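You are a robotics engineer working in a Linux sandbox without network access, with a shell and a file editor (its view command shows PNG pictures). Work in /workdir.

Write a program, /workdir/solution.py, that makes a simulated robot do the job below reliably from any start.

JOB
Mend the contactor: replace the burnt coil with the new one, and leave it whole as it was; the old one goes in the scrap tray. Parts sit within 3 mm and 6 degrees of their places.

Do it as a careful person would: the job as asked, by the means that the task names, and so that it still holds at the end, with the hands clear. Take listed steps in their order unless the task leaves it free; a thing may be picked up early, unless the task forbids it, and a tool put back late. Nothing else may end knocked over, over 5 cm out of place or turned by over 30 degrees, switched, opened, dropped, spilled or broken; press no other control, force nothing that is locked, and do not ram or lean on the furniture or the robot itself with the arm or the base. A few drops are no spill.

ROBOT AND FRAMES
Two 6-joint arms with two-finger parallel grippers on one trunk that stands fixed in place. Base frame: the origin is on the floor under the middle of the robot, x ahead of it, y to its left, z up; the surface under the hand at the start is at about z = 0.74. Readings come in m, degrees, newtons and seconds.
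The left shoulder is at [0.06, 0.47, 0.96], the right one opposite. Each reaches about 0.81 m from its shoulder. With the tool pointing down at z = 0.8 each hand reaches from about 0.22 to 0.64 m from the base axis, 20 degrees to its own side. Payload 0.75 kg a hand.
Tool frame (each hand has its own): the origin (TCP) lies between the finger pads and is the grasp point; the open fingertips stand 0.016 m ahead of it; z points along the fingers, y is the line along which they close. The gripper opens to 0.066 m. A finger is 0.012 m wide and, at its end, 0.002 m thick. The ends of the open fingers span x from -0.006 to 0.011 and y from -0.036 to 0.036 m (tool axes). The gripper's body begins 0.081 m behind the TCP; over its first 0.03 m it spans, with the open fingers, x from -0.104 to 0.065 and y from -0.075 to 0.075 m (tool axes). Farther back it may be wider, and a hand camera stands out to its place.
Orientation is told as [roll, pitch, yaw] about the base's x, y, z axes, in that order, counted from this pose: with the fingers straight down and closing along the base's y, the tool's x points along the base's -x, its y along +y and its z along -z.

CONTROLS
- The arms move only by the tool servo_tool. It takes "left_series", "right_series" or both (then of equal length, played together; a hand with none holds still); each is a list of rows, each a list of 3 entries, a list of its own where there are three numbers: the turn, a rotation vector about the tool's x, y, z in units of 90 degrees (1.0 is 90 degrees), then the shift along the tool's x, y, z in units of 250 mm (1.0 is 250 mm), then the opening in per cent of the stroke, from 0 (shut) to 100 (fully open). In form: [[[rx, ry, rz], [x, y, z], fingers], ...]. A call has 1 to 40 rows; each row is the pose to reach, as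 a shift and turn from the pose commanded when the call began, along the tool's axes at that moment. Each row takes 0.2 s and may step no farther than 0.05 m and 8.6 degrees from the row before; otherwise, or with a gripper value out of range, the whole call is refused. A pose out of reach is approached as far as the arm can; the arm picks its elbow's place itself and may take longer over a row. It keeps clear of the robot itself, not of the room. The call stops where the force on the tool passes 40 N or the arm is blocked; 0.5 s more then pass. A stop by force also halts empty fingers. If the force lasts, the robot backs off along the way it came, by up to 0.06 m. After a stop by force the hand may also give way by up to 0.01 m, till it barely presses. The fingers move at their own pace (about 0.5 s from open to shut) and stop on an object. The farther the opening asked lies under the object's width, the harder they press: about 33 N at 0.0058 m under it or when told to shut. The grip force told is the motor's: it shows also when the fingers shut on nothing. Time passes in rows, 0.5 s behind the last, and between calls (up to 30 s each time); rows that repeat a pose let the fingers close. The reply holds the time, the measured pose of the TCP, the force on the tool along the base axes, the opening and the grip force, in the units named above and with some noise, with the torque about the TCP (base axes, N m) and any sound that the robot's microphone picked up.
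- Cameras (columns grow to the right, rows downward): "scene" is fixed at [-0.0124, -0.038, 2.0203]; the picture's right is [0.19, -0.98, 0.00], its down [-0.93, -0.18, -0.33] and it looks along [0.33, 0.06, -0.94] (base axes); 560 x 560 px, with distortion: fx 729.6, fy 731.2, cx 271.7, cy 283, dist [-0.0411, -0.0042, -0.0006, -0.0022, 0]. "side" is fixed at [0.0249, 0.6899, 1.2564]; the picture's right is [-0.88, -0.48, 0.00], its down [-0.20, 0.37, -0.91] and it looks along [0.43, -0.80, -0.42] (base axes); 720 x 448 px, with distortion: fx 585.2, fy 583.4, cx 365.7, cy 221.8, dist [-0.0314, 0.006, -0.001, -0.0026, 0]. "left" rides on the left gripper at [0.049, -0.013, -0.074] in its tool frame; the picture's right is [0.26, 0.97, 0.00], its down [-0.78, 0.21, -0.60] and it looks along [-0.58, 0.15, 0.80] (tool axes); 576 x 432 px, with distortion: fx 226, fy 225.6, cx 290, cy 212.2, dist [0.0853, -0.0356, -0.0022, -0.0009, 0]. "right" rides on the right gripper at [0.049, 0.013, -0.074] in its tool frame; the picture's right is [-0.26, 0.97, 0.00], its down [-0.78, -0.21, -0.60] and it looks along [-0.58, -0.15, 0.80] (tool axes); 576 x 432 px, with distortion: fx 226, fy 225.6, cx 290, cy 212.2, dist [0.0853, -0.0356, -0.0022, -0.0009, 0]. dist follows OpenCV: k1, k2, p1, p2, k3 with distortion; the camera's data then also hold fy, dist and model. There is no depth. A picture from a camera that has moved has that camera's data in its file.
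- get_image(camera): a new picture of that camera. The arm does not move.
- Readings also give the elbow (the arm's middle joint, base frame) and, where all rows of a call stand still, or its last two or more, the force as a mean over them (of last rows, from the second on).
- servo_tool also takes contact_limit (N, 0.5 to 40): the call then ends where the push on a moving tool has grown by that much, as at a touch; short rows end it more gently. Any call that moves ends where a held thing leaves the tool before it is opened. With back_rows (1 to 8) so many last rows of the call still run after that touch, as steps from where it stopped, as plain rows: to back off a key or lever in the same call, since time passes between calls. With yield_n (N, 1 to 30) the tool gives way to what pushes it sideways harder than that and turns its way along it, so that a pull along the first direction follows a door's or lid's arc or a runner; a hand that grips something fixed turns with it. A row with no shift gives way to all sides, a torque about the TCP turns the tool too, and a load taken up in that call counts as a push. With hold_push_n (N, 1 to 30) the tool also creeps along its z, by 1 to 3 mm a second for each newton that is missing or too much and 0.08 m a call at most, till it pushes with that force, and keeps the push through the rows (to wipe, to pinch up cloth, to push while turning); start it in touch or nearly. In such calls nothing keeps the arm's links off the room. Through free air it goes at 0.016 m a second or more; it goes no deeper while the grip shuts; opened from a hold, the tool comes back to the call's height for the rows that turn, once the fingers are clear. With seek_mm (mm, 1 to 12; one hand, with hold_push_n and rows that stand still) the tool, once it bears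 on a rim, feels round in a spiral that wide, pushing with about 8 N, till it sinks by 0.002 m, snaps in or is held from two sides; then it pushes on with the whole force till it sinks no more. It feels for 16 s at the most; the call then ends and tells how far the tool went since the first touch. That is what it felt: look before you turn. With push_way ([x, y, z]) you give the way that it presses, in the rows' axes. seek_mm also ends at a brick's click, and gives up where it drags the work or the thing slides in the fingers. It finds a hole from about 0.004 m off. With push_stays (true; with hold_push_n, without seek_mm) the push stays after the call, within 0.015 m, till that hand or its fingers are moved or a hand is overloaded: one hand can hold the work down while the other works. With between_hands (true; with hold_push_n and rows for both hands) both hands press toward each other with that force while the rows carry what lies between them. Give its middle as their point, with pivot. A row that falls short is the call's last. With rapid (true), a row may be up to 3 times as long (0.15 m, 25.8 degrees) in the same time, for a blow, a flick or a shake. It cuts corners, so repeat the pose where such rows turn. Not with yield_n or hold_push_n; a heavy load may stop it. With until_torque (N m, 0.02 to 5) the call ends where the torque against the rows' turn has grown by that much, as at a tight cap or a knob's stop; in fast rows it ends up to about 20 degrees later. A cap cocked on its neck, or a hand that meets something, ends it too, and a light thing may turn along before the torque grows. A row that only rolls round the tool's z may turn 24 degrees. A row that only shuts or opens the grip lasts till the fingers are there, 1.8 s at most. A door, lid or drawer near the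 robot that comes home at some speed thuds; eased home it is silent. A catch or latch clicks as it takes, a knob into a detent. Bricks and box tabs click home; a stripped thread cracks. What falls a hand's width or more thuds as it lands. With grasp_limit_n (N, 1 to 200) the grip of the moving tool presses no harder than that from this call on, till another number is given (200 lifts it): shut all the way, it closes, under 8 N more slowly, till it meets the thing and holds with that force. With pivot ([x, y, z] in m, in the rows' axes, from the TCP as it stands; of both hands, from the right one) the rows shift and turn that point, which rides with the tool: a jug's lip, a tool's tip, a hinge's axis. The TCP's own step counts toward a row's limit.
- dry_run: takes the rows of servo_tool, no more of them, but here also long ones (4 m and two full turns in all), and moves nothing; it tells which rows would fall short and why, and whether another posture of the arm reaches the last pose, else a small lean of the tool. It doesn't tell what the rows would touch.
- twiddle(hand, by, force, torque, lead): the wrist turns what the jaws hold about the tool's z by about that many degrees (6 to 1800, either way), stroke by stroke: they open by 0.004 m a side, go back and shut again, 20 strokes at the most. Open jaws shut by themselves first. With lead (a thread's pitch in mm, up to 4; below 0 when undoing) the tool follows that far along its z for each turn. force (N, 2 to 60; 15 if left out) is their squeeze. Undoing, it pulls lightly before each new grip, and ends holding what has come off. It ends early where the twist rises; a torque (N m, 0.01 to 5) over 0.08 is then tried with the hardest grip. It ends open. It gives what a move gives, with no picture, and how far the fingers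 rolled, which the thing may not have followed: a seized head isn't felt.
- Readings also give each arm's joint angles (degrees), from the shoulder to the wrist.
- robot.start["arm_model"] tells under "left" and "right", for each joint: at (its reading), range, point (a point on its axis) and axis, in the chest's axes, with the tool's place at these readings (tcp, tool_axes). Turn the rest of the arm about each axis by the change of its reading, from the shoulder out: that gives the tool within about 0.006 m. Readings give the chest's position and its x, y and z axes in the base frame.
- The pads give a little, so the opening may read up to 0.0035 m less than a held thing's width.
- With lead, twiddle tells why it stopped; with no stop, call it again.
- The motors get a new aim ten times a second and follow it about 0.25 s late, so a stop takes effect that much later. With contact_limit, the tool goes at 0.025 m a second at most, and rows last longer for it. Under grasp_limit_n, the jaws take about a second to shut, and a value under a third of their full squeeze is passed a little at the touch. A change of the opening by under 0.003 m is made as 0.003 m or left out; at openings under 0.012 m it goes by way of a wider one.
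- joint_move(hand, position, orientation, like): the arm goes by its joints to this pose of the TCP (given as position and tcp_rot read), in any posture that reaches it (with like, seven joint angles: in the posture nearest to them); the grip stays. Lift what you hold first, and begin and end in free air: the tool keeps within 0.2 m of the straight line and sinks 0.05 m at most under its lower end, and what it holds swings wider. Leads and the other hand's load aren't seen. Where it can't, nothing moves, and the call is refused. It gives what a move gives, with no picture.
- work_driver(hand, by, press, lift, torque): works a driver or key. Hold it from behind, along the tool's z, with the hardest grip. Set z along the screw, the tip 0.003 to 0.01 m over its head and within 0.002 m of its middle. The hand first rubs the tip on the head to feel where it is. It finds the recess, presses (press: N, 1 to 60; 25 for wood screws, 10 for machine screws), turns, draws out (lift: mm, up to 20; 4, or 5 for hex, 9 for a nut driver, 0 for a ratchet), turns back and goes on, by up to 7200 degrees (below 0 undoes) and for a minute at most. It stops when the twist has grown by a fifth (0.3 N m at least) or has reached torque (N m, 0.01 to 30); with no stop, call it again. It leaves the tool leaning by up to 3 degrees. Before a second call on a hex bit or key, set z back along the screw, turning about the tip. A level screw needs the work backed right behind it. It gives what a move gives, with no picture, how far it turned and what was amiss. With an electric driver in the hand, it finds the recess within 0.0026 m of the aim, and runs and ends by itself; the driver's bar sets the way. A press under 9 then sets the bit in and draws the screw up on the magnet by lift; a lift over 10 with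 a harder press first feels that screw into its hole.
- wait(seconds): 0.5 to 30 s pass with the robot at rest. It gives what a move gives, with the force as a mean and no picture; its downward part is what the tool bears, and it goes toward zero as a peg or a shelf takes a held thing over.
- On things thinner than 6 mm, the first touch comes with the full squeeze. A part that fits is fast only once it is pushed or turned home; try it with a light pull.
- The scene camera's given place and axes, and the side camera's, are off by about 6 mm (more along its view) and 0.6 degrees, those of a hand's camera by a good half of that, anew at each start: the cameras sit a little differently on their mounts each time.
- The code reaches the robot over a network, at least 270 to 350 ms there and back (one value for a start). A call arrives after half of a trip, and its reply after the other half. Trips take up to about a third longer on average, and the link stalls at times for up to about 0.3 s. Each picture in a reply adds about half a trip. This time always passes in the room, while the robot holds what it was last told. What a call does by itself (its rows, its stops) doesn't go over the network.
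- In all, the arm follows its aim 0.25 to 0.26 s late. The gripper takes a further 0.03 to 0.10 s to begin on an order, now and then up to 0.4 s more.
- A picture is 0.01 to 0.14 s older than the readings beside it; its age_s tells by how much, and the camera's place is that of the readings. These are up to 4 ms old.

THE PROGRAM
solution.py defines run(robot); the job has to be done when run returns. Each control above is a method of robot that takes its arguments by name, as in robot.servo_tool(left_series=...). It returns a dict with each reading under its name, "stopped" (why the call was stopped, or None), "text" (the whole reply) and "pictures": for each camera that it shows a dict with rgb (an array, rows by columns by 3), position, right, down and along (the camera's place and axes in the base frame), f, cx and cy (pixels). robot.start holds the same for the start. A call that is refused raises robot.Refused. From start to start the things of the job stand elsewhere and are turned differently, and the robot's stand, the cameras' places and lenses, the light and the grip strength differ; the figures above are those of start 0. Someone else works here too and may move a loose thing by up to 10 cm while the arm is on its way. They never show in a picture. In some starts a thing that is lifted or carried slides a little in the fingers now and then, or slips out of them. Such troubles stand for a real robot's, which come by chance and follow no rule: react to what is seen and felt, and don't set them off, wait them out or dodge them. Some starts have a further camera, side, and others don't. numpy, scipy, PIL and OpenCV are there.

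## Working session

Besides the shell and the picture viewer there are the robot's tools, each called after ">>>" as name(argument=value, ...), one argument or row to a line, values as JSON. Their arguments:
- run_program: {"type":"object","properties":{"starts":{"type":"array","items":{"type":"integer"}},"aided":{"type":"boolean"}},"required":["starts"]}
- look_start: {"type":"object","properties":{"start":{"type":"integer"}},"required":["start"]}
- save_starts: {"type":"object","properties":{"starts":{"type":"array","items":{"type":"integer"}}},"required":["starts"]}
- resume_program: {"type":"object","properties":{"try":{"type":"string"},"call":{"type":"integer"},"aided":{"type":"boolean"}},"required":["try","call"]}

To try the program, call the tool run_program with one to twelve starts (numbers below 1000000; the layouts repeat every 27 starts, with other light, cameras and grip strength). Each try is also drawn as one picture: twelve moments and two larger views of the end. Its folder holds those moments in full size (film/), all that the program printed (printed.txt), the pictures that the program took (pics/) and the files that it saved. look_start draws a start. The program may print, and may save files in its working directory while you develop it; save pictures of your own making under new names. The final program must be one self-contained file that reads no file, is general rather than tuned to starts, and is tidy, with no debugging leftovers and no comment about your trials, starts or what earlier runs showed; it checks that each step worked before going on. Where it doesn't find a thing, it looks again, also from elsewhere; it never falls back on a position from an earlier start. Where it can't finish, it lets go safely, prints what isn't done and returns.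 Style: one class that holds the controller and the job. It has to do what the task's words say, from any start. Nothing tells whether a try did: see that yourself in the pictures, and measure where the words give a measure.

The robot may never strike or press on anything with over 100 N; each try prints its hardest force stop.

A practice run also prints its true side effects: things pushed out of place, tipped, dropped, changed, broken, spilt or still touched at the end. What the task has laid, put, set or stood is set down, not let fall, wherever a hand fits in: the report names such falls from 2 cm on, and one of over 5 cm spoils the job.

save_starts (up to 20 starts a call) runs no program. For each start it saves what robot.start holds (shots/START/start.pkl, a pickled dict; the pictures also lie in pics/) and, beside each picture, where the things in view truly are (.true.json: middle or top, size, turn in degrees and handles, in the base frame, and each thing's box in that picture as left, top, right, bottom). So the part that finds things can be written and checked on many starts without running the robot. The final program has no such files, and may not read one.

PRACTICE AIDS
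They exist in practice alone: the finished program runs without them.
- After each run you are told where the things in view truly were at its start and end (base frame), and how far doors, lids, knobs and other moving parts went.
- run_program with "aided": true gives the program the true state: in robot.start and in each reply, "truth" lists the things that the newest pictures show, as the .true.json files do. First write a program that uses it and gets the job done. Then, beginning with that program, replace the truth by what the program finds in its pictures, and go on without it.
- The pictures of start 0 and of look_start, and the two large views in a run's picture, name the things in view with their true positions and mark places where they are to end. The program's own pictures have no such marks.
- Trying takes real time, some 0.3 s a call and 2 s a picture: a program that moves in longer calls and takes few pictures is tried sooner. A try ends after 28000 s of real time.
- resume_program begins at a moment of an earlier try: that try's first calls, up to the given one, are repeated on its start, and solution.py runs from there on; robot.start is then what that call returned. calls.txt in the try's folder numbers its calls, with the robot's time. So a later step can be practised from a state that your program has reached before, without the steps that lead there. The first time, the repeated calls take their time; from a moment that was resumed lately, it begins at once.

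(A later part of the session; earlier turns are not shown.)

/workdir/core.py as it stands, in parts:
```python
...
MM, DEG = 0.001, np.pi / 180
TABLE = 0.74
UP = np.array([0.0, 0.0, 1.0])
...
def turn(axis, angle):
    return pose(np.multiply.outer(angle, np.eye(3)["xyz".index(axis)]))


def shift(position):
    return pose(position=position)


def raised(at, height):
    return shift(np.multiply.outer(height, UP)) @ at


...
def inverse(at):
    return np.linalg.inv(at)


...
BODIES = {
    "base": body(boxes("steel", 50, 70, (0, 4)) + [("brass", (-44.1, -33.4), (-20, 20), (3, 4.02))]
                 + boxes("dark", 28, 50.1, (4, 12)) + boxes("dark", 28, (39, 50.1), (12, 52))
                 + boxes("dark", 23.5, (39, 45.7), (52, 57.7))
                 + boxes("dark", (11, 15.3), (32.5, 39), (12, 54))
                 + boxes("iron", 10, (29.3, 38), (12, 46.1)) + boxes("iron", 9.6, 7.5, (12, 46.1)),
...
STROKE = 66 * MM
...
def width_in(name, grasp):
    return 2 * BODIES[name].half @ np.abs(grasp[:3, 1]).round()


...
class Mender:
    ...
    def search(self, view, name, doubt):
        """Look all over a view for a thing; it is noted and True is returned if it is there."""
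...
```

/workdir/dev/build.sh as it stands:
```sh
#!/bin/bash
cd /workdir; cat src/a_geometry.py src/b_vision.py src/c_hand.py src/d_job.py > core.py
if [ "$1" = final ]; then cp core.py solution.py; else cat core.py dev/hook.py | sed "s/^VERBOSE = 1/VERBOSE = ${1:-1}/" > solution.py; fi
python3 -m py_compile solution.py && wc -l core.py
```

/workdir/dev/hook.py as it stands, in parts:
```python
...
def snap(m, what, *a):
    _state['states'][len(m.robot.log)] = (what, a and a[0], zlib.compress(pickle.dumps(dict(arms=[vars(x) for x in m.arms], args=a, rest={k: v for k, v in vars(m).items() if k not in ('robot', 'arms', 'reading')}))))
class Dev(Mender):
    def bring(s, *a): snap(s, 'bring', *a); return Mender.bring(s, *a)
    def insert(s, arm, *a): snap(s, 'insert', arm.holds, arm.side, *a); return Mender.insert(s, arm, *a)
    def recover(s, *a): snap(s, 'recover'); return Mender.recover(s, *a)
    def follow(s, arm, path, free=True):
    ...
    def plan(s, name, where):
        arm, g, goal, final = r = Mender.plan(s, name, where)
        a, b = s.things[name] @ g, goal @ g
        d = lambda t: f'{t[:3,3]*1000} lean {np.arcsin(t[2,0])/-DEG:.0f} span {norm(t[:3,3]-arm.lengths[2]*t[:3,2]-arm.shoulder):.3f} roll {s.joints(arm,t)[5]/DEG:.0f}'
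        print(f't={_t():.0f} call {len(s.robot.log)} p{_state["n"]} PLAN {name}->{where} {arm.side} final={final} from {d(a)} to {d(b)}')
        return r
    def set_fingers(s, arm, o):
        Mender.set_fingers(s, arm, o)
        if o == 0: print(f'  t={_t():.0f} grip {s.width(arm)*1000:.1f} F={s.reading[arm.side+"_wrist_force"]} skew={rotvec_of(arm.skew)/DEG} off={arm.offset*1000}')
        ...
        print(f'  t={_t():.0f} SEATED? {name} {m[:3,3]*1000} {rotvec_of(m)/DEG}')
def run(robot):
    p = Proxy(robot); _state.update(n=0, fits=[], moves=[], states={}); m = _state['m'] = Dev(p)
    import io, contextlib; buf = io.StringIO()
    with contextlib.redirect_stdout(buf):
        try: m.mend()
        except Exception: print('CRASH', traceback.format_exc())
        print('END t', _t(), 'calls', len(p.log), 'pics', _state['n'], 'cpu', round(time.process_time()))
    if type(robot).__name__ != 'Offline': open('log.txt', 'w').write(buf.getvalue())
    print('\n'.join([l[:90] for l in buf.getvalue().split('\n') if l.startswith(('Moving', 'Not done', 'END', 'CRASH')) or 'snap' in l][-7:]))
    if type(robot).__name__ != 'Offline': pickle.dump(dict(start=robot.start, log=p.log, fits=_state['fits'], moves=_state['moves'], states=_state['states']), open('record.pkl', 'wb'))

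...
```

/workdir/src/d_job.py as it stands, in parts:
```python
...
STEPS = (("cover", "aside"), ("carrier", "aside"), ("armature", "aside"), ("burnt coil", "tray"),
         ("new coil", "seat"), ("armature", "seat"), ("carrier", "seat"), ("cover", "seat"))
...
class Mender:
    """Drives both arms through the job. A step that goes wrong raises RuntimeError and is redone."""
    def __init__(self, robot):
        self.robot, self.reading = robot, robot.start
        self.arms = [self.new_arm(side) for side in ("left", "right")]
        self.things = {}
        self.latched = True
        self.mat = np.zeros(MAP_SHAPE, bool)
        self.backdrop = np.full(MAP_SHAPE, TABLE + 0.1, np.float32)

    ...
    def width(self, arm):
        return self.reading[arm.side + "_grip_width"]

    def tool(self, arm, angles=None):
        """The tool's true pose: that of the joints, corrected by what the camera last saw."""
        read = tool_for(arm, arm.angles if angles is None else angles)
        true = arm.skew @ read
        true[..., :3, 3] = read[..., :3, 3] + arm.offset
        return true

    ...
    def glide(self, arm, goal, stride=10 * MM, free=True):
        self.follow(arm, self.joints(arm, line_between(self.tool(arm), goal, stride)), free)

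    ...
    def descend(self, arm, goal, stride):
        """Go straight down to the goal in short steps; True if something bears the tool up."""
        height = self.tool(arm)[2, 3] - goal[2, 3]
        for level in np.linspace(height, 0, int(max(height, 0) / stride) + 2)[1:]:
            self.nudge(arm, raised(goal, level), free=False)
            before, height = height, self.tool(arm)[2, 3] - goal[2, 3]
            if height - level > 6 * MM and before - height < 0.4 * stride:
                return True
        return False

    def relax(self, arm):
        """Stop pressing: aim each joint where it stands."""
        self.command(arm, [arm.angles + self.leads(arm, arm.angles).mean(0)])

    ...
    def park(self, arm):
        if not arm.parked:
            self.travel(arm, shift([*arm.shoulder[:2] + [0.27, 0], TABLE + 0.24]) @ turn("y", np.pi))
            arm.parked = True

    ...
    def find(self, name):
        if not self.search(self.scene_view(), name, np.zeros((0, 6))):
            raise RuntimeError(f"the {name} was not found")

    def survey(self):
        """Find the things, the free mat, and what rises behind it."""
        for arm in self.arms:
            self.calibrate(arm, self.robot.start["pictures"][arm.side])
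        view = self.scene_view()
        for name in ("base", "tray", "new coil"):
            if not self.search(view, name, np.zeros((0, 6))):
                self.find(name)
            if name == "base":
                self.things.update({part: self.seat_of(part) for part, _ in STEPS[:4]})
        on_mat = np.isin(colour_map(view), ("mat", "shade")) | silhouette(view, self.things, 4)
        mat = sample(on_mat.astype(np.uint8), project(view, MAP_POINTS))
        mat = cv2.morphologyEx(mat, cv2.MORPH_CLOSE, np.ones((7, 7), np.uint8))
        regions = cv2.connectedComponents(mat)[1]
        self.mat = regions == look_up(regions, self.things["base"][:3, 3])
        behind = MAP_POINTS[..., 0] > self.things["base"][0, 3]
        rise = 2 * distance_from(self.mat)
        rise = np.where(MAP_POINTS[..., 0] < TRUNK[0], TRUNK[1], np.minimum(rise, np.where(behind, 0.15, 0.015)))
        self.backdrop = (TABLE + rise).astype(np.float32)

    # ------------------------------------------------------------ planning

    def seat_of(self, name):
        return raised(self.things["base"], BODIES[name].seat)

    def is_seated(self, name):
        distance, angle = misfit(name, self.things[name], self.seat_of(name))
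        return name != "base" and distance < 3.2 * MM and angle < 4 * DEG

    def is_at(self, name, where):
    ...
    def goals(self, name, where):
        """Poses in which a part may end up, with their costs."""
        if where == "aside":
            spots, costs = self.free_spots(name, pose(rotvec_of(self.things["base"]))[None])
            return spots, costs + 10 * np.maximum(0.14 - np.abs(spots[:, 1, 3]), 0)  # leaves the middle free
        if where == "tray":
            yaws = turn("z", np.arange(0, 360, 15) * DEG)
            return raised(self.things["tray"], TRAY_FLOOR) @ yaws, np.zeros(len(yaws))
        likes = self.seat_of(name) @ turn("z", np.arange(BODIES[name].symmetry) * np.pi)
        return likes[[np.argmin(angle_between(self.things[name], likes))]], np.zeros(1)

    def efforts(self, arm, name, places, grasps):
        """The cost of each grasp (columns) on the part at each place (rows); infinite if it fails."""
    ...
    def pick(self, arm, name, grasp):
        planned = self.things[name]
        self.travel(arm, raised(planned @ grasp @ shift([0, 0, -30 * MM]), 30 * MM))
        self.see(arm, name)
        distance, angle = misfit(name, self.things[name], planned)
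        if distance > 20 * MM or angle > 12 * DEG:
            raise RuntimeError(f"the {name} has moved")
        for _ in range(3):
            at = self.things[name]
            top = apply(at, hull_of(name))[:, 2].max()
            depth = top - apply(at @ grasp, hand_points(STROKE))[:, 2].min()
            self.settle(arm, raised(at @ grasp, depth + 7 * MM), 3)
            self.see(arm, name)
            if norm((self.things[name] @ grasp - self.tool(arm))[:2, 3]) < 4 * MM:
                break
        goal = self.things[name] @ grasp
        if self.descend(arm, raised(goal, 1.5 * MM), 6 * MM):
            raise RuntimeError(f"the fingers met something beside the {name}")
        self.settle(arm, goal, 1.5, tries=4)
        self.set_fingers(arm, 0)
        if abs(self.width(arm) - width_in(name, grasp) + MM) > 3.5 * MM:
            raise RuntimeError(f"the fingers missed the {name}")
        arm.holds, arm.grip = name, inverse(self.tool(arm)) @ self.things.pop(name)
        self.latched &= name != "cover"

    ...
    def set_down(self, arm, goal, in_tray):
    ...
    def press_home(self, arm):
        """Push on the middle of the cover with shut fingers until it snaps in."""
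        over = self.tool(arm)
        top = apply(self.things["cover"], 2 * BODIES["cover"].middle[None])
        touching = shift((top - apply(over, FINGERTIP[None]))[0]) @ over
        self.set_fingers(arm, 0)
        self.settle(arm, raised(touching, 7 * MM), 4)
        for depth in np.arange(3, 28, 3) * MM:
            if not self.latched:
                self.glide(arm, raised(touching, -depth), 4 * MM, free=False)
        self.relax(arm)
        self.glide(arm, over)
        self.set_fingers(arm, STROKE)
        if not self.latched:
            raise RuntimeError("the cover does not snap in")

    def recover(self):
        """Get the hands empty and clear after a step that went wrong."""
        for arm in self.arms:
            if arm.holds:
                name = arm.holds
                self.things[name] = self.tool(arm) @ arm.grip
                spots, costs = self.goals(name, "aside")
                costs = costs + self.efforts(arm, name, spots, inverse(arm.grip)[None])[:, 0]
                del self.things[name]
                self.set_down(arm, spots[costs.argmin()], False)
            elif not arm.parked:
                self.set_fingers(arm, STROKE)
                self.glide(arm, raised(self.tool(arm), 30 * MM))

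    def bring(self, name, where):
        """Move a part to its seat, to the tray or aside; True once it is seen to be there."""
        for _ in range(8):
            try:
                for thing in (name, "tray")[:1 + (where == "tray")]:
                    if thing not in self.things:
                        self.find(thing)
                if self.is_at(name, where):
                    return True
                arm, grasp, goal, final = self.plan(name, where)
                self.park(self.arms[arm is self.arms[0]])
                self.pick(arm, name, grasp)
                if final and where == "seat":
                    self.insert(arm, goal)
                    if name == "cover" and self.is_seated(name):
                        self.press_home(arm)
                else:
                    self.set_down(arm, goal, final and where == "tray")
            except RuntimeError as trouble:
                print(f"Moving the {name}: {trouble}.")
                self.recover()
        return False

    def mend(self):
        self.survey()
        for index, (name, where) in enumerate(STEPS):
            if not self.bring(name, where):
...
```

```bash
cd /workdir && cat > dev/k4.py <<'E'
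import re,glob,sys
for f in sorted(glob.glob('/workdir/runs/%s/log.txt'%sys.argv[1])):
    L=open(f).read().split('\n')
    for i,l in enumerate(L):
        if 'descend touch' in l:
            j=i-1;st=[]
            while ' nudge ' in L[j]:
                z=float(re.search(r'z=(\S+)',L[j])[1]);e=float(re.search(r'e=\[([^\]]*)',L[j])[1].split()[2]);F=eval(L[j].split('F=')[1]);st.append(f'{z:.0f}/{e:.0f}/{F[2]:.0f}');j-=1
            print(f.split('_start')[1][:2],'T' if 'True' in l else '-',' '.join(st[::-1][-9:]))
E
python3 dev/k4.py '015*' | sort -k2,2 -s | awk '$2=="T"' | head -90;  python3 dev/k4.py '015*' | awk '$2=="-"' | head -40
```

```text
10 T 36/-0/5 32/-0/5 29/2/11 29/5/19 29/9/23
10 T 33/-0/4 30/1/5 26/-0/5 25/1/6 25/6/16
10 T 33/0/4 30/0/4 27/1/5 25/3/14 25/6/21
10 T 41/-1/-9 39/0/5 39/6/9 39/10/12
10 T 36/0/3 34/2/4 31/2/5 30/6/10 30/10/14
10 T 67/-0/4 64/1/7 57/-2/4 56/-0/3 51/1/6 47/1/6 42/1/8 42/5/13 42/8/19
10 T 75/1/2 74/3/6 74/8/11
10 T 70/3/4 69/7/9
10 T 79/1/6 79/5/9 79/9/11
10 T 86/3/8 86/7/9
11 T 34/-2/6 34/-1/5 29/-1/8 29/3/12 29/6/17
11 T 28/-1/5 22/-1/7 22/2/10 22/6/15
11 T 35/3/5 31/2/4 25/-0/5 24/2/11 22/5/20 22/9/26
11 T 39/-0/4 35/-1/4 30/-2/4 30/1/8 30/5/12 30/9/13
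11 T 39/0/5 36/1/4 31/0/5 31/4/8 31/7/13
11 T 39/-1/3 34/-1/4 33/1/4 32/5/8 32/9/12
11 T 72/4/10 72/8/12
11 T 61/-1/3 60/4/5 54/2/5 48/-0/3 44/-0/4 41/1/6 41/5/11 41/9/14
11 T 72/3/5 72/6/8
11 T 66/2/3 65/7/11
11 T 78/3/2 76/5/7 76/9/10
11 T 84/2/10 84/6/16
13 T 36/-3/4 36/-5/-8 40/-1/-8 38/0/4 33/0/5 31/2/8 31/6/12
13 T 29/-0/5 25/-0/6 24/2/7 23/6/14 23/9/22
13 T 33/-2/3 29/-0/4 28/3/6 28/6/12
13 T 44/0/4 38/-1/3 38/-0/5 32/-0/6 31/3/5 31/7/10
13 T 35/-3/3 34/-0/5 34/2/7 34/7/12
13 T 63/1/8 62/2/9 53/-1/3 50/-1/3 47/2/7 42/1/6 41/5/10 41/9/16
13 T 70/-0/4 68/2/6 67/5/11 67/9/14
13 T 76/-1/4 76/3/7 75/8/13
13 T 84/3/10 84/7/16
13 T 87/2/6 87/7/11
22 T 38/-2/5 36/0/7 32/0/6 31/2/13 31/6/22
22 T 35/-1/4 34/0/6 27/-1/7 27/3/10 27/6/16
22 T 30/-1/4 27/-3/4 23/-0/6 23/3/8 23/6/13
22 T 38/-3/4 37/-1/3 34/1/4 33/3/8 33/6/14
22 T 38/-2/3 38/-1/5 33/-1/4 32/2/9 32/5/12 32/9/15
22 T 65/-2/4 62/-1/5 58/-1/5 54/-0/5 51/1/4 45/-1/4 42/1/6 42/5/10 42/9/14
22 T 73/-0/3 70/0/4 69/4/9 68/7/14
22 T 79/1/6 79/4/10 78/7/13
22 T 86/3/8 85/6/16
6/ T 38/0/6 33/-1/6 31/0/5 30/3/18 30/6/23
6/ T 30/-2/4 28/-0/5 25/1/6 24/1/6 24/6/14
6/ T 27/-1/3 22/-2/4 20/-0/6 20/4/5 20/6/10
6/ T 39/1/6 39/4/14 38/8/21
6/ T 35/-2/4 30/-3/4 30/-0/4 29/3/7 29/7/10
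6/ T 68/1/5 64/2/8 58/1/6 55/2/8 49/1/7 46/1/8 45/5/16 45/9/21
6/ T 76/1/6 72/1/3 72/5/10 72/9/15
6/ T 80/2/5 80/5/7 79/8/10
6/ T 84/3/8 85/7/13
6/ T 84/2/6 84/7/13
7/ T 40/-0/6 36/0/6 31/-1/6 30/1/10 29/4/22 29/8/28
7/ T 33/-1/5 27/-2/4 27/-0/4 23/1/8 23/5/14 23/8/22
8/ T 40/0/6 35/-1/6 32/0/6 29/-0/4 27/3/16 27/7/24
8/ T 38/-0/5 35/1/5 31/-1/4 30/3/9 29/5/12 29/9/17
8/ T 30/-2/4 25/-1/6 25/3/10 24/6/12
8/ T 41/-0/2 37/0/6 34/1/8 34/4/16 34/7/21
8/ T 48/-5/-11 52/-2/-9 47/-1/3 45/2/8 45/5/6 45/9/14
8/ T 68/-0/2 65/1/4 59/-1/2 55/-1/3 52/-1/2 47/-0/4 44/1/4 42/4/9 42/8/14
8/ T 70/2/7 70/5/10 70/8/17
8/ T 76/-0/6 76/3/7 76/6/10
8/ T 82/2/6 82/6/10
9/ T 44/-1/6 38/-1/6 35/-1/6 33/1/10 32/4/19 32/8/24
9/ T 37/-0/5 31/-1/5 28/-0/6 25/0/5 25/5/14 25/9/20
9/ T 29/0/5 24/-0/5 21/1/6 21/3/13 21/8/27
9/ T 37/-2/5 35/-1/4 31/0/7 31/4/11 31/8/14
9/ T 42/-1/4 41/-0/4 36/-0/5 34/2/8 33/5/15 33/8/22
9/ T 69/-0/3 64/-1/5 61/0/4 56/-1/4 52/-1/4 47/-1/3 45/1/3 44/5/11 44/9/16
9/ T 71/1/2 69/4/9 69/8/14
9/ T 78/1/4 77/3/8 77/7/13
9/ T 85/3/8 85/6/12
10 - 106/-0/3 102/1/5 96/1/5 91/2/6 85/-0/2
10 - 91/-2/6 86/-2/4 84/0/5 78/-2/2
10 - 80/-1/4 74/-3/4 71/-1/4
10 - 63/-1/4 60/1/4 52/-0/3 50/-0/4 43/-0/5
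10 - 55/1/5 48/-0/6 42/-0/5 37/-1/5 31/-1/5
10 - 55/2/5 49/1/5 44/2/5 38/1/5 29/-3/5
10 - 36/1/5 30/-0/5 26/0/6
10 - 44/2/5 38/1/4 34/1/4 24/-2/5
10 - 55/-0/4 47/-0/5 42/-0/4 37/0/5 32/1/6
11 - 111/1/6 103/-2/3 98/-1/4 95/1/4 90/2/6 81/-2/3
11 - 91/-1/3 89/2/6 83/2/5 75/-1/5
11 - 79/-1/5 75/0/4 70/0/6
11 - 71/4/5 62/2/4 55/0/5 49/0/5 42/-1/5
11 - 57/3/5 48/-0/4 41/-1/4 36/-1/5 32/1/5
11 - 52/-0/5 50/2/5 44/1/5 36/-1/6 31/-1/4
11 - 54/0/3 50/2/5 40/-2/4 35/-2/6 31/-0/7
11 - 40/1/6 33/0/7 28/0/6 24/1/7
11 - 41/1/6 35/0/5 29/-0/5 23/-0/6
11 - 58/3/4 50/1/6 42/-1/8 38/1/6 32/-0/6
13 - 108/1/1 101/0/2 95/-1/1 92/2/4 84/-0/4
13 - 89/-1/4 86/-1/6 79/-2/4 78/2/5
13 - 82/-1/2 77/-0/4 73/1/4
13 - 67/1/4 63/2/5 57/2/5 48/-1/4 42/-1/4
13 - 57/1/4 52/1/5 47/0/5 41/-0/5 37/1/5 32/0/5
13 - 54/0/4 51/2/6 45/2/4 38/1/4 32/0/5
13 - 41/1/4 34/-0/6 30/-0/5 27/1/5
13 - 41/1/5 36/1/5 29/-1/6 24/-0/6
13 - 53/-0/5 48/0/5 44/1/6 36/-1/4 31/-1/5
13 - 105/-2/4 101/0/5 96/1/3 92/1/4 85/1/4
22 - 102/-3/2 99/-1/4 96/1/4 89/-0/4 85/1/5
22 - 95/0/5 88/-1/4 83/-1/5 79/0/5
22 - 80/-2/4 76/-2/4 73/2/5
22 - 64/-0/3 60/2/5 54/-0/4 49/0/5 44/0/5
22 - 55/1/4 49/-1/2 43/0/4 38/1/5 32/-0/4
22 - 54/1/5 48/1/6 42/1/6 36/-0/7 29/-1/6
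22 - 36/0/5 31/-0/6 25/-1/5
22 - 44/2/5 37/0/4 31/0/6 27/1/6
22 - 54/-0/6 49/0/6 43/0/6 36/-2/4 32/1/7
6/ - 106/-0/7 100/-0/6 93/-2/5 89/0/5 85/1/6
6/ - 93/0/6 89/1/6 84/0/4 76/-3/4
```

```bash
cd /workdir && python3 - <<'E'
p='src/d_job.py';s=open(p).read()
def rep(a,b):
    global s
    assert s.count(a)==1,(s.count(a),a); s=s.replace(a,b)
rep('''            if height - level > 6 * MM and before - height < 0.4 * stride:
''','''            if self.push(arm) > 13 or height - level > 6 * MM and before - height < 0.4 * stride:
''')
rep('''    def tool(self, arm, angles=None):''','''    def push(self, arm):
        return self.reading[arm.side + "_wrist_force"][2]

    def tool(self, arm, angles=None):''')
rep('''        for depth in np.arange(3, 28, 3) * MM:
            if not self.latched:
                self.glide(arm, raised(touching, -depth), 4 * MM, free=False)
''','''        for depth in np.arange(3, 46, 3) * MM:
            if not self.latched and self.push(arm) < 31:
                strayed = (self.tool(arm) - touching)[:3, 3] * [1, 1, 0]
                self.glide(arm, shift(-depth * UP - strayed) @ touching, 4 * MM, free=False)
''')
a=s.index('    def recover(');b=s.index('def run(robot)')
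s=s[:a]+'''    def recover(self):
        """Get the hands empty and clear after a step that went wrong."""
        for arm in self.arms:
            if arm.parked:
                continue
            self.relax(arm)
            if not arm.holds:
                self.set_fingers(arm, min(self.width(arm) + 11 * MM, STROKE))
            self.glide(arm, raised(self.tool(arm), 30 * MM))
            if arm.holds:
                spots, costs = self.goals(arm.holds, "aside")
                costs = costs + self.efforts(arm, arm.holds, spots, inverse(arm.grip)[None])[:, 0]
                self.set_down(arm, spots[costs.argmin()], False)
            self.set_fingers(arm, STROKE)
        self.troubled = False

    def advance(self, name, where):
        """Make the next move that takes a part toward its place; True once it is seen to be there."""
        for thing in (name, "tray")[:1 + (where == "tray")]:
            if thing not in self.things:
                self.find(thing)
        if self.is_at(name, where):
            return True
        arm, grasp, goal, final = self.plan(name, where)
        self.park(self.arms[arm is self.arms[0]])
        self.pick(arm, name, grasp)
        if final and where == "seat":
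            self.insert(arm, goal)
            if name == "cover" and self.is_seated(name):
                self.press_home(arm)
        else:
            self.set_down(arm, goal, final and where == "tray")
        return False

    def withdraw(self):
        for arm in self.arms:
            self.park(arm)
        return True

    def persist(self, step, *arguments):
        """Repeat a step until it reports success, clearing up after each mishap."""
        for _ in range(10):
            try:
                if self.troubled:
                    self.recover()
                if step(*arguments):
                    return True
            except (RuntimeError, self.robot.Refused) as trouble:
                print(f"Trouble: {trouble}.")
                self.troubled = True
        return False

    def mend(self):
        steps = list(STEPS)
        if self.persist(self.survey):
            while steps and self.persist(self.advance, *steps[0]):
                del steps[0]
        self.persist(self.withdraw)
        if steps:
            print("Not done:", ", ".join(f"{name} to {where}" for name, where in steps))


'''+s[b:]
rep('''        self.backdrop = (TABLE + rise).astype(np.float32)
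''','''        self.backdrop = (TABLE + rise).astype(np.float32)
        return True
''')
rep('''        self.latched = True
''','''        self.latched, self.troubled = True, False
''')
rep('''        likes = self.seat_of(name) @ turn("z", np.arange(BODIES[name].symmetry) * np.pi)
''','''        likes = self.seat_of(name) @ turn("z", np.arange(BODIES[name].symmetry) * np.pi)
''')
rep('abs(self.width(arm) - width_in(name, grasp) + MM) > 3.5 * MM','abs(self.width(arm) - width_in(name, grasp) + 0.7 * MM) > 2.5 * MM')
open(p,'w').write(s)
p='dev/hook.py';s=open(p).read()
rep("    def bring(s, *a): snap(s, 'bring', *a); return Mender.bring(s, *a)","    def advance(s, *a): snap(s, 'advance', *a); return Mender.advance(s, *a)")
rep("('Moving', 'Not done'","('Trouble', 'Not done'")
open(p,'w').write(s)
E
dev/build.sh 2
```

```text
1181 core.py
```

>>> run_program(
  starts=[7,12,14,15,16,17,18,19,20,21,23,24],
)

```text
start 7: the program ran to its end; ended at 607 s after 399 calls; force stops 0; side effects: none; picture: runs/016_start7/film.png
truly, at the start (base frame, m): new coil middle [0.491, 0.188, 0.755], turned 89.0 degrees; arc cover middle [0.4, 0.145, 0.809], turned -90.0 degrees; burnt coil middle [0.4, 0.145, 0.767], turned -90.0 degrees; scrap tray top [0.405, -0.07, 0.744], turned -90.0 degrees; scrap tray middle [0.405, -0.07, 0.755], turned -90.0 degrees; blue plug middle [0.325, -0.271, 0.746], turned -90.0 degrees; brown plug middle [0.285, -0.271, 0.746], turned -90.0 degrees; black plug middle [0.365, -0.283, 0.746], turned -90.0 degrees; green plug middle [0.245, -0.283, 0.746], turned -90.0 degrees; grey plug middle [0.205, -0.295, 0.746], turned -90.0 degrees; leaflet middle [0.676, 0.122, 0.873], turned -103.0 degrees
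truly, at the end (base frame, m): new coil middle [0.4, 0.144, 0.767], turned -90.0 degrees; arc cover middle [0.4, 0.145, 0.809], turned -90.0 degrees; burnt coil middle [0.407, -0.068, 0.759], turned -135.0 degrees; scrap tray top [0.405, -0.07, 0.744], turned -90.0 degrees; black plug middle [0.365, -0.283, 0.746], turned -90.0 degrees; blue plug middle [0.325, -0.271, 0.746], turned -90.0 degrees; brown plug middle [0.285, -0.271, 0.746], turned -90.0 degrees; green plug middle [0.245, -0.283, 0.746], turned -90.0 degrees; grey plug middle [0.205, -0.295, 0.746], turned -90.0 degrees; wiring chart middle [0.699, -0.37, 0.873], turned -90.0 degrees
Trouble: the new coil left the fingers.
Trouble: the cover does not go in.
  t=598 call 395 HEARD snap STOP None F=[1.7, 2.0, 21.2] w=0.0
END t 606.8 calls 399 pics 69 cpu 91

start 12: the program ran to its end; ended at 394 s after 237 calls; force stops 0; side effects: none; picture: runs/016_start12/film.png
truly, at the start (base frame, m): new coil middle [0.332, -0.021, 0.755], turned 150.0 degrees; arc cover middle [0.45, 0.195, 0.809], turned -90.0 degrees; burnt coil middle [0.45, 0.195, 0.767], turned -90.0 degrees; scrap tray top [0.325, 0.156, 0.744], turned 11.0 degrees; scrap tray middle [0.325, 0.156, 0.755], turned 11.0 degrees; brown plug middle [0.335, -0.221, 0.746], turned -90.0 degrees; blue plug middle [0.375, -0.221, 0.746], turned -90.0 degrees; green plug middle [0.295, -0.233, 0.746], turned -90.0 degrees; black plug middle [0.415, -0.233, 0.746], turned -90.0 degrees; leaflet middle [0.632, 0.168, 0.873], turned -85.0 degrees; grey plug middle [0.255, -0.245, 0.746], turned -90.0 degrees
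truly, at the end (base frame, m): new coil middle [0.45, 0.195, 0.767], turned -89.0 degrees; arc cover middle [0.45, 0.195, 0.809], turned -90.0 degrees; burnt coil middle [0.326, 0.154, 0.759], turned -50.0 degrees; scrap tray top [0.325, 0.155, 0.744], turned 11.0 degrees; grey plug middle [0.255, -0.245, 0.746], turned -90.0 degrees; green plug middle [0.295, -0.233, 0.746], turned -90.0 degrees; brown plug middle [0.335, -0.221, 0.746], turned -90.0 degrees; black plug middle [0.415, -0.233, 0.746], turned -90.0 degrees; blue plug middle [0.375, -0.221, 0.746], turned -90.0 degrees; scrap tray middle [0.325, 0.155, 0.755], turned 11.0 degrees; leaflet middle [0.632, 0.168, 0.873], turned -85.0 degrees
Trouble: the carrier is not where it was expected.
  t=384 call 233 HEARD snap STOP None F=[-5.2, 6.3, 28.6] w=0.0
END t 393.6 calls 237 pics 46 cpu 51

start 14: the program ran to its end; ended at 276 s after 166 calls; force stops 0; side effects: none; picture: runs/016_start14/film.png
truly, at the start (base frame, m): new coil middle [0.324, -0.018, 0.755], turned 28.0 degrees; arc cover middle [0.45, 0.145, 0.809], turned -90.0 degrees; burnt coil middle [0.45, 0.145, 0.767], turned -90.0 degrees; scrap tray top [0.455, -0.07, 0.744], turned -90.0 degrees; scrap tray middle [0.455, -0.07, 0.755], turned -90.0 degrees; brown plug middle [0.335, -0.271, 0.746], turned -90.0 degrees; blue plug middle [0.375, -0.271, 0.746], turned -90.0 degrees; green plug middle [0.295, -0.283, 0.746], turned -90.0 degrees; black plug middle [0.415, -0.283, 0.746], turned -90.0 degrees; grey plug middle [0.255, -0.295, 0.746], turned -90.0 degrees; leaflet middle [0.684, 0.131, 0.873], turned -95.0 degrees
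truly, at the end (base frame, m): new coil middle [0.451, 0.144, 0.767], turned -90.0 degrees; iron armature middle [0.364, 0.271, 0.748], turned -87.0 degrees; contact carrier middle [0.324, 0.276, 0.75], turned -90.0 degrees; arc cover middle [0.304, 0.135, 0.757], turned -90.0 degrees; burnt coil middle [0.455, -0.069, 0.759], turned 135.0 degrees; scrap tray top [0.455, -0.07, 0.744], turned -90.0 degrees; grey plug middle [0.255, -0.295, 0.746], turned -90.0 degrees; green plug middle [0.295, -0.283, 0.746], turned -90.0 degrees; brown plug middle [0.335, -0.271, 0.746], turned -90.0 degrees; blue plug middle [0.375, -0.271, 0.746], turned -90.0 degrees; black plug middle [0.415, -0.283, 0.746], turned -90.0 degrees
Trouble: there is no way to move the armature.
Trouble: there is no way to move the armature.
Trouble: there is no way to move the armature.
Trouble: there is no way to move the armature.
Trouble: there is no way to move the armature.
Not done: armature to seat, carrier to seat, cover to seat
END t 275.4 calls 166 pics 30 cpu 42

start 15: the program ran to its end; ended at 424 s after 254 calls; force stops 0; side effects: none; picture: runs/016_start15/film.png
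truly, at the start (base frame, m): new coil middle [0.357, -0.118, 0.755], turned 119.0 degrees; arc cover middle [0.45, 0.045, 0.809], turned -90.0 degrees; burnt coil middle [0.45, 0.045, 0.767], turned -90.0 degrees; scrap tray top [0.331, 0.011, 0.744], turned 87.0 degrees; scrap tray middle [0.331, 0.011, 0.755], turned 87.0 degrees; brown plug middle [0.335, -0.371, 0.746], turned -90.0 degrees; blue plug middle [0.375, -0.371, 0.746], turned -90.0 degrees; green plug middle [0.295, -0.383, 0.746], turned -90.0 degrees; black plug middle [0.415, -0.383, 0.746], turned -90.0 degrees; grey plug middle [0.255, -0.395, 0.746], turned -90.0 degrees
truly, at the end (base frame, m): new coil middle [0.45, 0.045, 0.767], turned -91.0 degrees; arc cover middle [0.45, 0.045, 0.809], turned -90.0 degrees; burnt coil middle [0.332, 0.011, 0.759], turned -63.0 degrees; scrap tray top [0.331, 0.01, 0.744], turned 87.0 degrees; green plug middle [0.295, -0.383, 0.746], turned -90.0 degrees; brown plug middle [0.335, -0.371, 0.746], turned -90.0 degrees; grey plug middle [0.255, -0.395, 0.746], turned -90.0 degrees; blue plug middle [0.375, -0.371, 0.746], turned -90.0 degrees; black plug middle [0.415, -0.383, 0.746], turned -90.0 degrees; wiring chart middle [0.749, -0.47, 0.873], turned -90.0 degrees
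  t=414 call 250 HEARD snap STOP None F=[-2.5, 4.9, 19.4] w=0.0
END t 423.8 calls 254 pics 44 cpu 58

start 16: the program ran to its end; ended at 497 s after 299 calls; force stops 1, the hardest at 40 N; side effects: none; picture: runs/016_start16/film.png
truly, at the start (base frame, m): new coil middle [0.314, -0.221, 0.755], turned 91.0 degrees; arc cover middle [0.4, 0.045, 0.809], turned -90.0 degrees; burnt coil middle [0.4, 0.045, 0.767], turned -90.0 degrees; scrap tray top [0.373, -0.114, 0.744], turned -84.0 degrees; scrap tray middle [0.373, -0.114, 0.755], turned -84.0 degrees; leaflet middle [0.672, 0.016, 0.873], turned -89.0 degrees; blue plug middle [0.325, -0.371, 0.746], turned -90.0 degrees; brown plug middle [0.285, -0.371, 0.746], turned -90.0 degrees; black plug middle [0.365, -0.383, 0.746], turned -90.0 degrees; green plug middle [0.245, -0.383, 0.746], turned -90.0 degrees; grey plug middle [0.205, -0.395, 0.746], turned -90.0 degrees
truly, at the end (base frame, m): new coil middle [0.4, 0.046, 0.767], turned -90.0 degrees; arc cover middle [0.4, 0.045, 0.809], turned -90.0 degrees; burnt coil middle [0.373, -0.114, 0.759], turned -129.0 degrees; scrap tray top [0.373, -0.114, 0.744], turned -84.0 degrees; black plug middle [0.365, -0.383, 0.746], turned -90.0 degrees; blue plug middle [0.325, -0.371, 0.746], turned -90.0 degrees; brown plug middle [0.285, -0.371, 0.746], turned -90.0 degrees; green plug middle [0.245, -0.383, 0.746], turned -90.0 degrees; grey plug middle [0.205, -0.395, 0.746], turned -90.0 degrees; wiring chart middle [0.699, -0.47, 0.873], turned -90.0 degrees; scrap tray middle [0.373, -0.114, 0.755], turned -84.0 degrees
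Trouble: the new coil left the fingers.
Trouble: stopped in row 1 (right hand): the force on the tool passed its limit at 40 N (th
  t=487 call 295 HEARD snap STOP None F=[1.6, -3.2, 23.9] w=0.0
END t 496.6 calls 299 pics 55 cpu 67

start 17: the program ran to its end; ended at 358 s after 237 calls; force stops 1, the hardest at 40 N; side effects: none; picture: runs/016_start17/film.png
truly, at the start (base frame, m): new coil middle [0.333, 0.179, 0.755], turned -134.0 degrees; arc cover middle [0.45, 0.195, 0.809], turned -90.0 degrees; burnt coil middle [0.45, 0.195, 0.767], turned -90.0 degrees; scrap tray top [0.343, -0.031, 0.744], turned 131.0 degrees; scrap tray middle [0.343, -0.031, 0.755], turned 131.0 degrees; brown plug middle [0.335, -0.221, 0.746], turned -90.0 degrees; blue plug middle [0.375, -0.221, 0.746], turned -90.0 degrees; green plug middle [0.295, -0.233, 0.746], turned -90.0 degrees; black plug middle [0.415, -0.233, 0.746], turned -90.0 degrees; leaflet middle [0.65, 0.141, 0.873], turned -80.0 degrees; grey plug middle [0.255, -0.245, 0.746], turned -90.0 degrees
truly, at the end (base frame, m): new coil middle [0.45, 0.195, 0.767], turned -90.0 degrees; arc cover middle [0.45, 0.195, 0.809], turned -90.0 degrees; burnt coil middle [0.342, -0.032, 0.759], turned -64.0 degrees; scrap tray top [0.343, -0.031, 0.744], turned 131.0 degrees; grey plug middle [0.255, -0.245, 0.746], turned -90.0 degrees; green plug middle [0.295, -0.233, 0.746], turned -90.0 degrees; brown plug middle [0.335, -0.221, 0.746], turned -90.0 degrees; black plug middle [0.415, -0.233, 0.746], turned -90.0 degrees; blue plug middle [0.375, -0.221, 0.746], turned -90.0 degrees
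Trouble: stopped in row 4 (right hand): the force on the tool passed its limit at 40 N (th
Trouble: the armature is not where it was expected.
  t=349 call 233 HEARD snap STOP None F=[0.2, -0.3, 19.1] w=0.0
END t 357.5 calls 237 pics 46 cpu 57

start 18: the program ran to its end; ended at 465 s after 308 calls; force stops 0; side effects: none; picture: runs/016_start18/film.png
truly, at the start (base frame, m): new coil middle [0.321, 0.001, 0.755], turned -28.0 degrees; arc cover middle [0.5, 0.145, 0.809], turned -90.0 degrees; burnt coil middle [0.5, 0.145, 0.767], turned -90.0 degrees; scrap tray top [0.505, -0.07, 0.744], turned -90.0 degrees; scrap tray middle [0.505, -0.07, 0.755], turned -90.0 degrees; brown plug middle [0.385, -0.271, 0.746], turned -90.0 degrees; blue plug middle [0.425, -0.271, 0.746], turned -90.0 degrees; green plug middle [0.345, -0.283, 0.746], turned -90.0 degrees; grey plug middle [0.305, -0.295, 0.746], turned -90.0 degrees; black plug middle [0.465, -0.283, 0.746], turned -90.0 degrees; leaflet middle [0.737, 0.201, 0.873], turned -87.0 degrees
truly, at the end (base frame, m): new coil middle [0.501, 0.145, 0.767], turned -90.0 degrees; arc cover middle [0.5, 0.145, 0.809], turned -90.0 degrees; burnt coil middle [0.505, -0.068, 0.759], turned -45.0 degrees; scrap tray top [0.505, -0.07, 0.744], turned -90.0 degrees; grey plug middle [0.305, -0.295, 0.746], turned -90.0 degrees; green plug middle [0.345, -0.283, 0.746], turned -90.0 degrees; brown plug middle [0.385, -0.271, 0.746], turned -90.0 degrees; blue plug middle [0.425, -0.271, 0.746], turned -90.0 degrees; black plug middle [0.465, -0.283, 0.746], turned -90.0 degrees
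Trouble: the burnt coil is not where it was expected.
  t=457 call 304 HEARD snap STOP None F=[7.0, -0.7, 21.6] w=0.0
END t 465.3 calls 308 pics 56 cpu 65

start 19: the program ran to its end; ended at 365 s after 247 calls; force stops 0; side effects: none; picture: runs/016_start19/film.png
truly, at the start (base frame, m): new coil middle [0.475, 0.024, 0.755], turned -57.0 degrees; arc cover middle [0.35, 0.045, 0.809], turned -90.0 degrees; burnt coil middle [0.35, 0.045, 0.767], turned -90.0 degrees; scrap tray top [0.357, -0.1, 0.744], turned 73.0 degrees; scrap tray middle [0.357, -0.1, 0.755], turned 73.0 degrees; blue plug middle [0.275, -0.371, 0.746], turned -90.0 degrees; black plug middle [0.315, -0.383, 0.746], turned -90.0 degrees; brown plug middle [0.235, -0.371, 0.746], turned -90.0 degrees; leaflet middle [0.661, 0.042, 0.873], turned -95.0 degrees; green plug middle [0.195, -0.383, 0.746], turned -90.0 degrees
truly, at the end (base frame, m): new coil middle [0.35, 0.045, 0.767], turned -90.0 degrees; arc cover middle [0.35, 0.045, 0.809], turned -90.0 degrees; burnt coil middle [0.359, -0.098, 0.759], turned -137.0 degrees; scrap tray top [0.358, -0.099, 0.744], turned 73.0 degrees; black plug middle [0.315, -0.383, 0.746], turned -90.0 degrees; blue plug middle [0.275, -0.371, 0.746], turned -90.0 degrees; brown plug middle [0.235, -0.371, 0.746], turned -90.0 degrees; green plug middle [0.195, -0.383, 0.746], turned -90.0 degrees; wiring chart middle [0.649, -0.47, 0.873], turned -90.0 degrees; scrap tray middle [0.358, -0.099, 0.755], turned 73.0 degrees
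  t=356 call 243 HEARD snap STOP None F=[-1.0, -3.6, 20.4] w=0.0
END t 364.4 calls 247 pics 46 cpu 53

start 20: the program ran to its end; ended at 461 s after 298 calls; force stops 0; side effects: none; picture: runs/016_start20/film.png
truly, at the start (base frame, m): new coil middle [0.286, -0.177, 0.755], turned 87.0 degrees; arc cover middle [0.45, 0.045, 0.809], turned -90.0 degrees; burnt coil middle [0.45, 0.045, 0.767], turned -90.0 degrees; scrap tray top [0.455, -0.17, 0.744], turned -90.0 degrees; scrap tray middle [0.455, -0.17, 0.755], turned -90.0 degrees; brown plug middle [0.335, -0.371, 0.746], turned -90.0 degrees; blue plug middle [0.375, -0.371, 0.746], turned -90.0 degrees; green plug middle [0.295, -0.383, 0.746], turned -90.0 degrees; black plug middle [0.415, -0.383, 0.746], turned -90.0 degrees; leaflet middle [0.714, 0.009, 0.873], turned -98.0 degrees; grey plug middle [0.255, -0.395, 0.746], turned -90.0 degrees
truly, at the end (base frame, m): new coil middle [0.45, 0.044, 0.767], turned -90.0 degrees; arc cover middle [0.45, 0.045, 0.809], turned -90.0 degrees; burnt coil middle [0.456, -0.168, 0.759], turned -45.0 degrees; scrap tray top [0.455, -0.17, 0.744], turned -90.0 degrees; green plug middle [0.295, -0.383, 0.746], turned -90.0 degrees; brown plug middle [0.335, -0.371, 0.746], turned -90.0 degrees; grey plug middle [0.255, -0.395, 0.746], turned -90.0 degrees; blue plug middle [0.375, -0.371, 0.746], turned -90.0 degrees; black plug middle [0.415, -0.383, 0.746], turned -90.0 degrees; scrap tray middle [0.455, -0.17, 0.755], turned -90.0 degrees; wiring chart middle [0.749, -0.47, 0.873], turned -90.0 degrees
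Trouble: the carrier is not where it was expected.
  t=451 call 294 HEARD snap STOP None F=[1.2, -1.4, 22.5] w=0.0
END t 460.6 calls 298 pics 54 cpu 61

start 21: the program ran to its end; ended at 445 s after 289 calls; force stops 0; side effects: none; picture: runs/016_start21/film.png
truly, at the start (base frame, m): new coil middle [0.34, -0.053, 0.755], turned 102.0 degrees; arc cover middle [0.45, 0.045, 0.809], turned -90.0 degrees; burnt coil middle [0.45, 0.045, 0.767], turned -90.0 degrees; scrap tray top [0.455, -0.17, 0.744], turned -90.0 degrees; scrap tray middle [0.455, -0.17, 0.755], turned -90.0 degrees; brown plug middle [0.335, -0.371, 0.746], turned -90.0 degrees; green plug middle [0.295, -0.383, 0.746], turned -90.0 degrees; leaflet middle [0.652, 0.026, 0.873], turned -93.0 degrees; blue plug middle [0.375, -0.371, 0.746], turned -90.0 degrees; grey plug middle [0.255, -0.395, 0.746], turned -90.0 degrees; black plug middle [0.415, -0.383, 0.746], turned -90.0 degrees
truly, at the end (base frame, m): new coil middle [0.451, 0.044, 0.767], turned -90.0 degrees; arc cover middle [0.45, 0.045, 0.809], turned -90.0 degrees; burnt coil middle [0.455, -0.169, 0.759], turned 135.0 degrees; scrap tray top [0.455, -0.17, 0.744], turned -90.0 degrees; green plug middle [0.295, -0.383, 0.746], turned -90.0 degrees; brown plug middle [0.335, -0.371, 0.746], turned -90.0 degrees; grey plug middle [0.255, -0.395, 0.746], turned -90.0 degrees; blue plug middle [0.375, -0.371, 0.746], turned -90.0 degrees; black plug middle [0.415, -0.383, 0.746], turned -90.0 degrees; scrap tray middle [0.455, -0.17, 0.755], turned -90.0 degrees; wiring chart middle [0.749, -0.47, 0.873], turned -90.0 degrees
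  t=436 call 285 HEARD snap STOP None F=[-0.5, 0.9, 23.1] w=0.0
END t 445.0 calls 289 pics 51 cpu 58

start 23: the program ran to its end; ended at 376 s after 249 calls; force stops 0; side effects: none; picture: runs/016_start23/film.png
truly, at the start (base frame, m): new coil middle [0.315, 0.1, 0.755], turned 16.0 degrees; arc cover middle [0.45, 0.145, 0.809], turned -90.0 degrees; burnt coil middle [0.45, 0.145, 0.767], turned -90.0 degrees; scrap tray top [0.455, -0.07, 0.744], turned -90.0 degrees; scrap tray middle [0.455, -0.07, 0.755], turned -90.0 degrees; brown plug middle [0.335, -0.271, 0.746], turned -90.0 degrees; blue plug middle [0.375, -0.271, 0.746], turned -90.0 degrees; green plug middle [0.295, -0.283, 0.746], turned -90.0 degrees; black plug middle [0.415, -0.283, 0.746], turned -90.0 degrees; grey plug middle [0.255, -0.295, 0.746], turned -90.0 degrees; leaflet middle [0.671, 0.192, 0.873], turned -92.0 degrees
truly, at the end (base frame, m): new coil middle [0.451, 0.144, 0.767], turned -90.0 degrees; arc cover middle [0.45, 0.145, 0.809], turned -90.0 degrees; burnt coil middle [0.454, -0.07, 0.759], turned -135.0 degrees; scrap tray top [0.455, -0.07, 0.744], turned -90.0 degrees; grey plug middle [0.255, -0.295, 0.746], turned -90.0 degrees; green plug middle [0.295, -0.283, 0.746], turned -90.0 degrees; brown plug middle [0.335, -0.271, 0.746], turned -90.0 degrees; blue plug middle [0.375, -0.271, 0.746], turned -90.0 degrees; black plug middle [0.415, -0.283, 0.746], turned -90.0 degrees
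  t=368 call 245 HEARD snap STOP None F=[-1.1, 2.6, 23.0] w=0.0
END t 376.3 calls 249 pics 47 cpu 52

start 24: the program ran to its end; ended at 571 s after 354 calls; force stops 0; side effects: none; picture: runs/016_start24/film.png
truly, at the start (base frame, m): new coil middle [0.368, 0.007, 0.755], turned -56.0 degrees; arc cover middle [0.5, 0.095, 0.809], turned -90.0 degrees; burnt coil middle [0.5, 0.095, 0.767], turned -90.0 degrees; scrap tray top [0.501, -0.059, 0.744], turned -38.0 degrees; scrap tray middle [0.501, -0.059, 0.755], turned -38.0 degrees; brown plug middle [0.385, -0.321, 0.746], turned -90.0 degrees; blue plug middle [0.425, -0.321, 0.746], turned -90.0 degrees; green plug middle [0.345, -0.333, 0.746], turned -90.0 degrees; grey plug middle [0.305, -0.345, 0.746], turned -90.0 degrees; black plug middle [0.465, -0.333, 0.746], turned -90.0 degrees
truly, at the end (base frame, m): new coil middle [0.501, 0.095, 0.767], turned -90.0 degrees; arc cover middle [0.5, 0.095, 0.809], turned -90.0 degrees; burnt coil middle [0.5, -0.06, 0.759], turned -38.0 degrees; scrap tray top [0.501, -0.058, 0.744], turned -38.0 degrees; grey plug middle [0.305, -0.345, 0.746], turned -90.0 degrees; green plug middle [0.345, -0.333, 0.746], turned -90.0 degrees; brown plug middle [0.385, -0.321, 0.746], turned -90.0 degrees; blue plug middle [0.425, -0.321, 0.746], turned -90.0 degrees; black plug middle [0.465, -0.333, 0.746], turned -90.0 degrees
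  t=560 call 350 HEARD snap STOP None F=[2.4, 4.1, 25.6] w=0.0
END t 570.6 calls 354 pics 59 cpu 74
```

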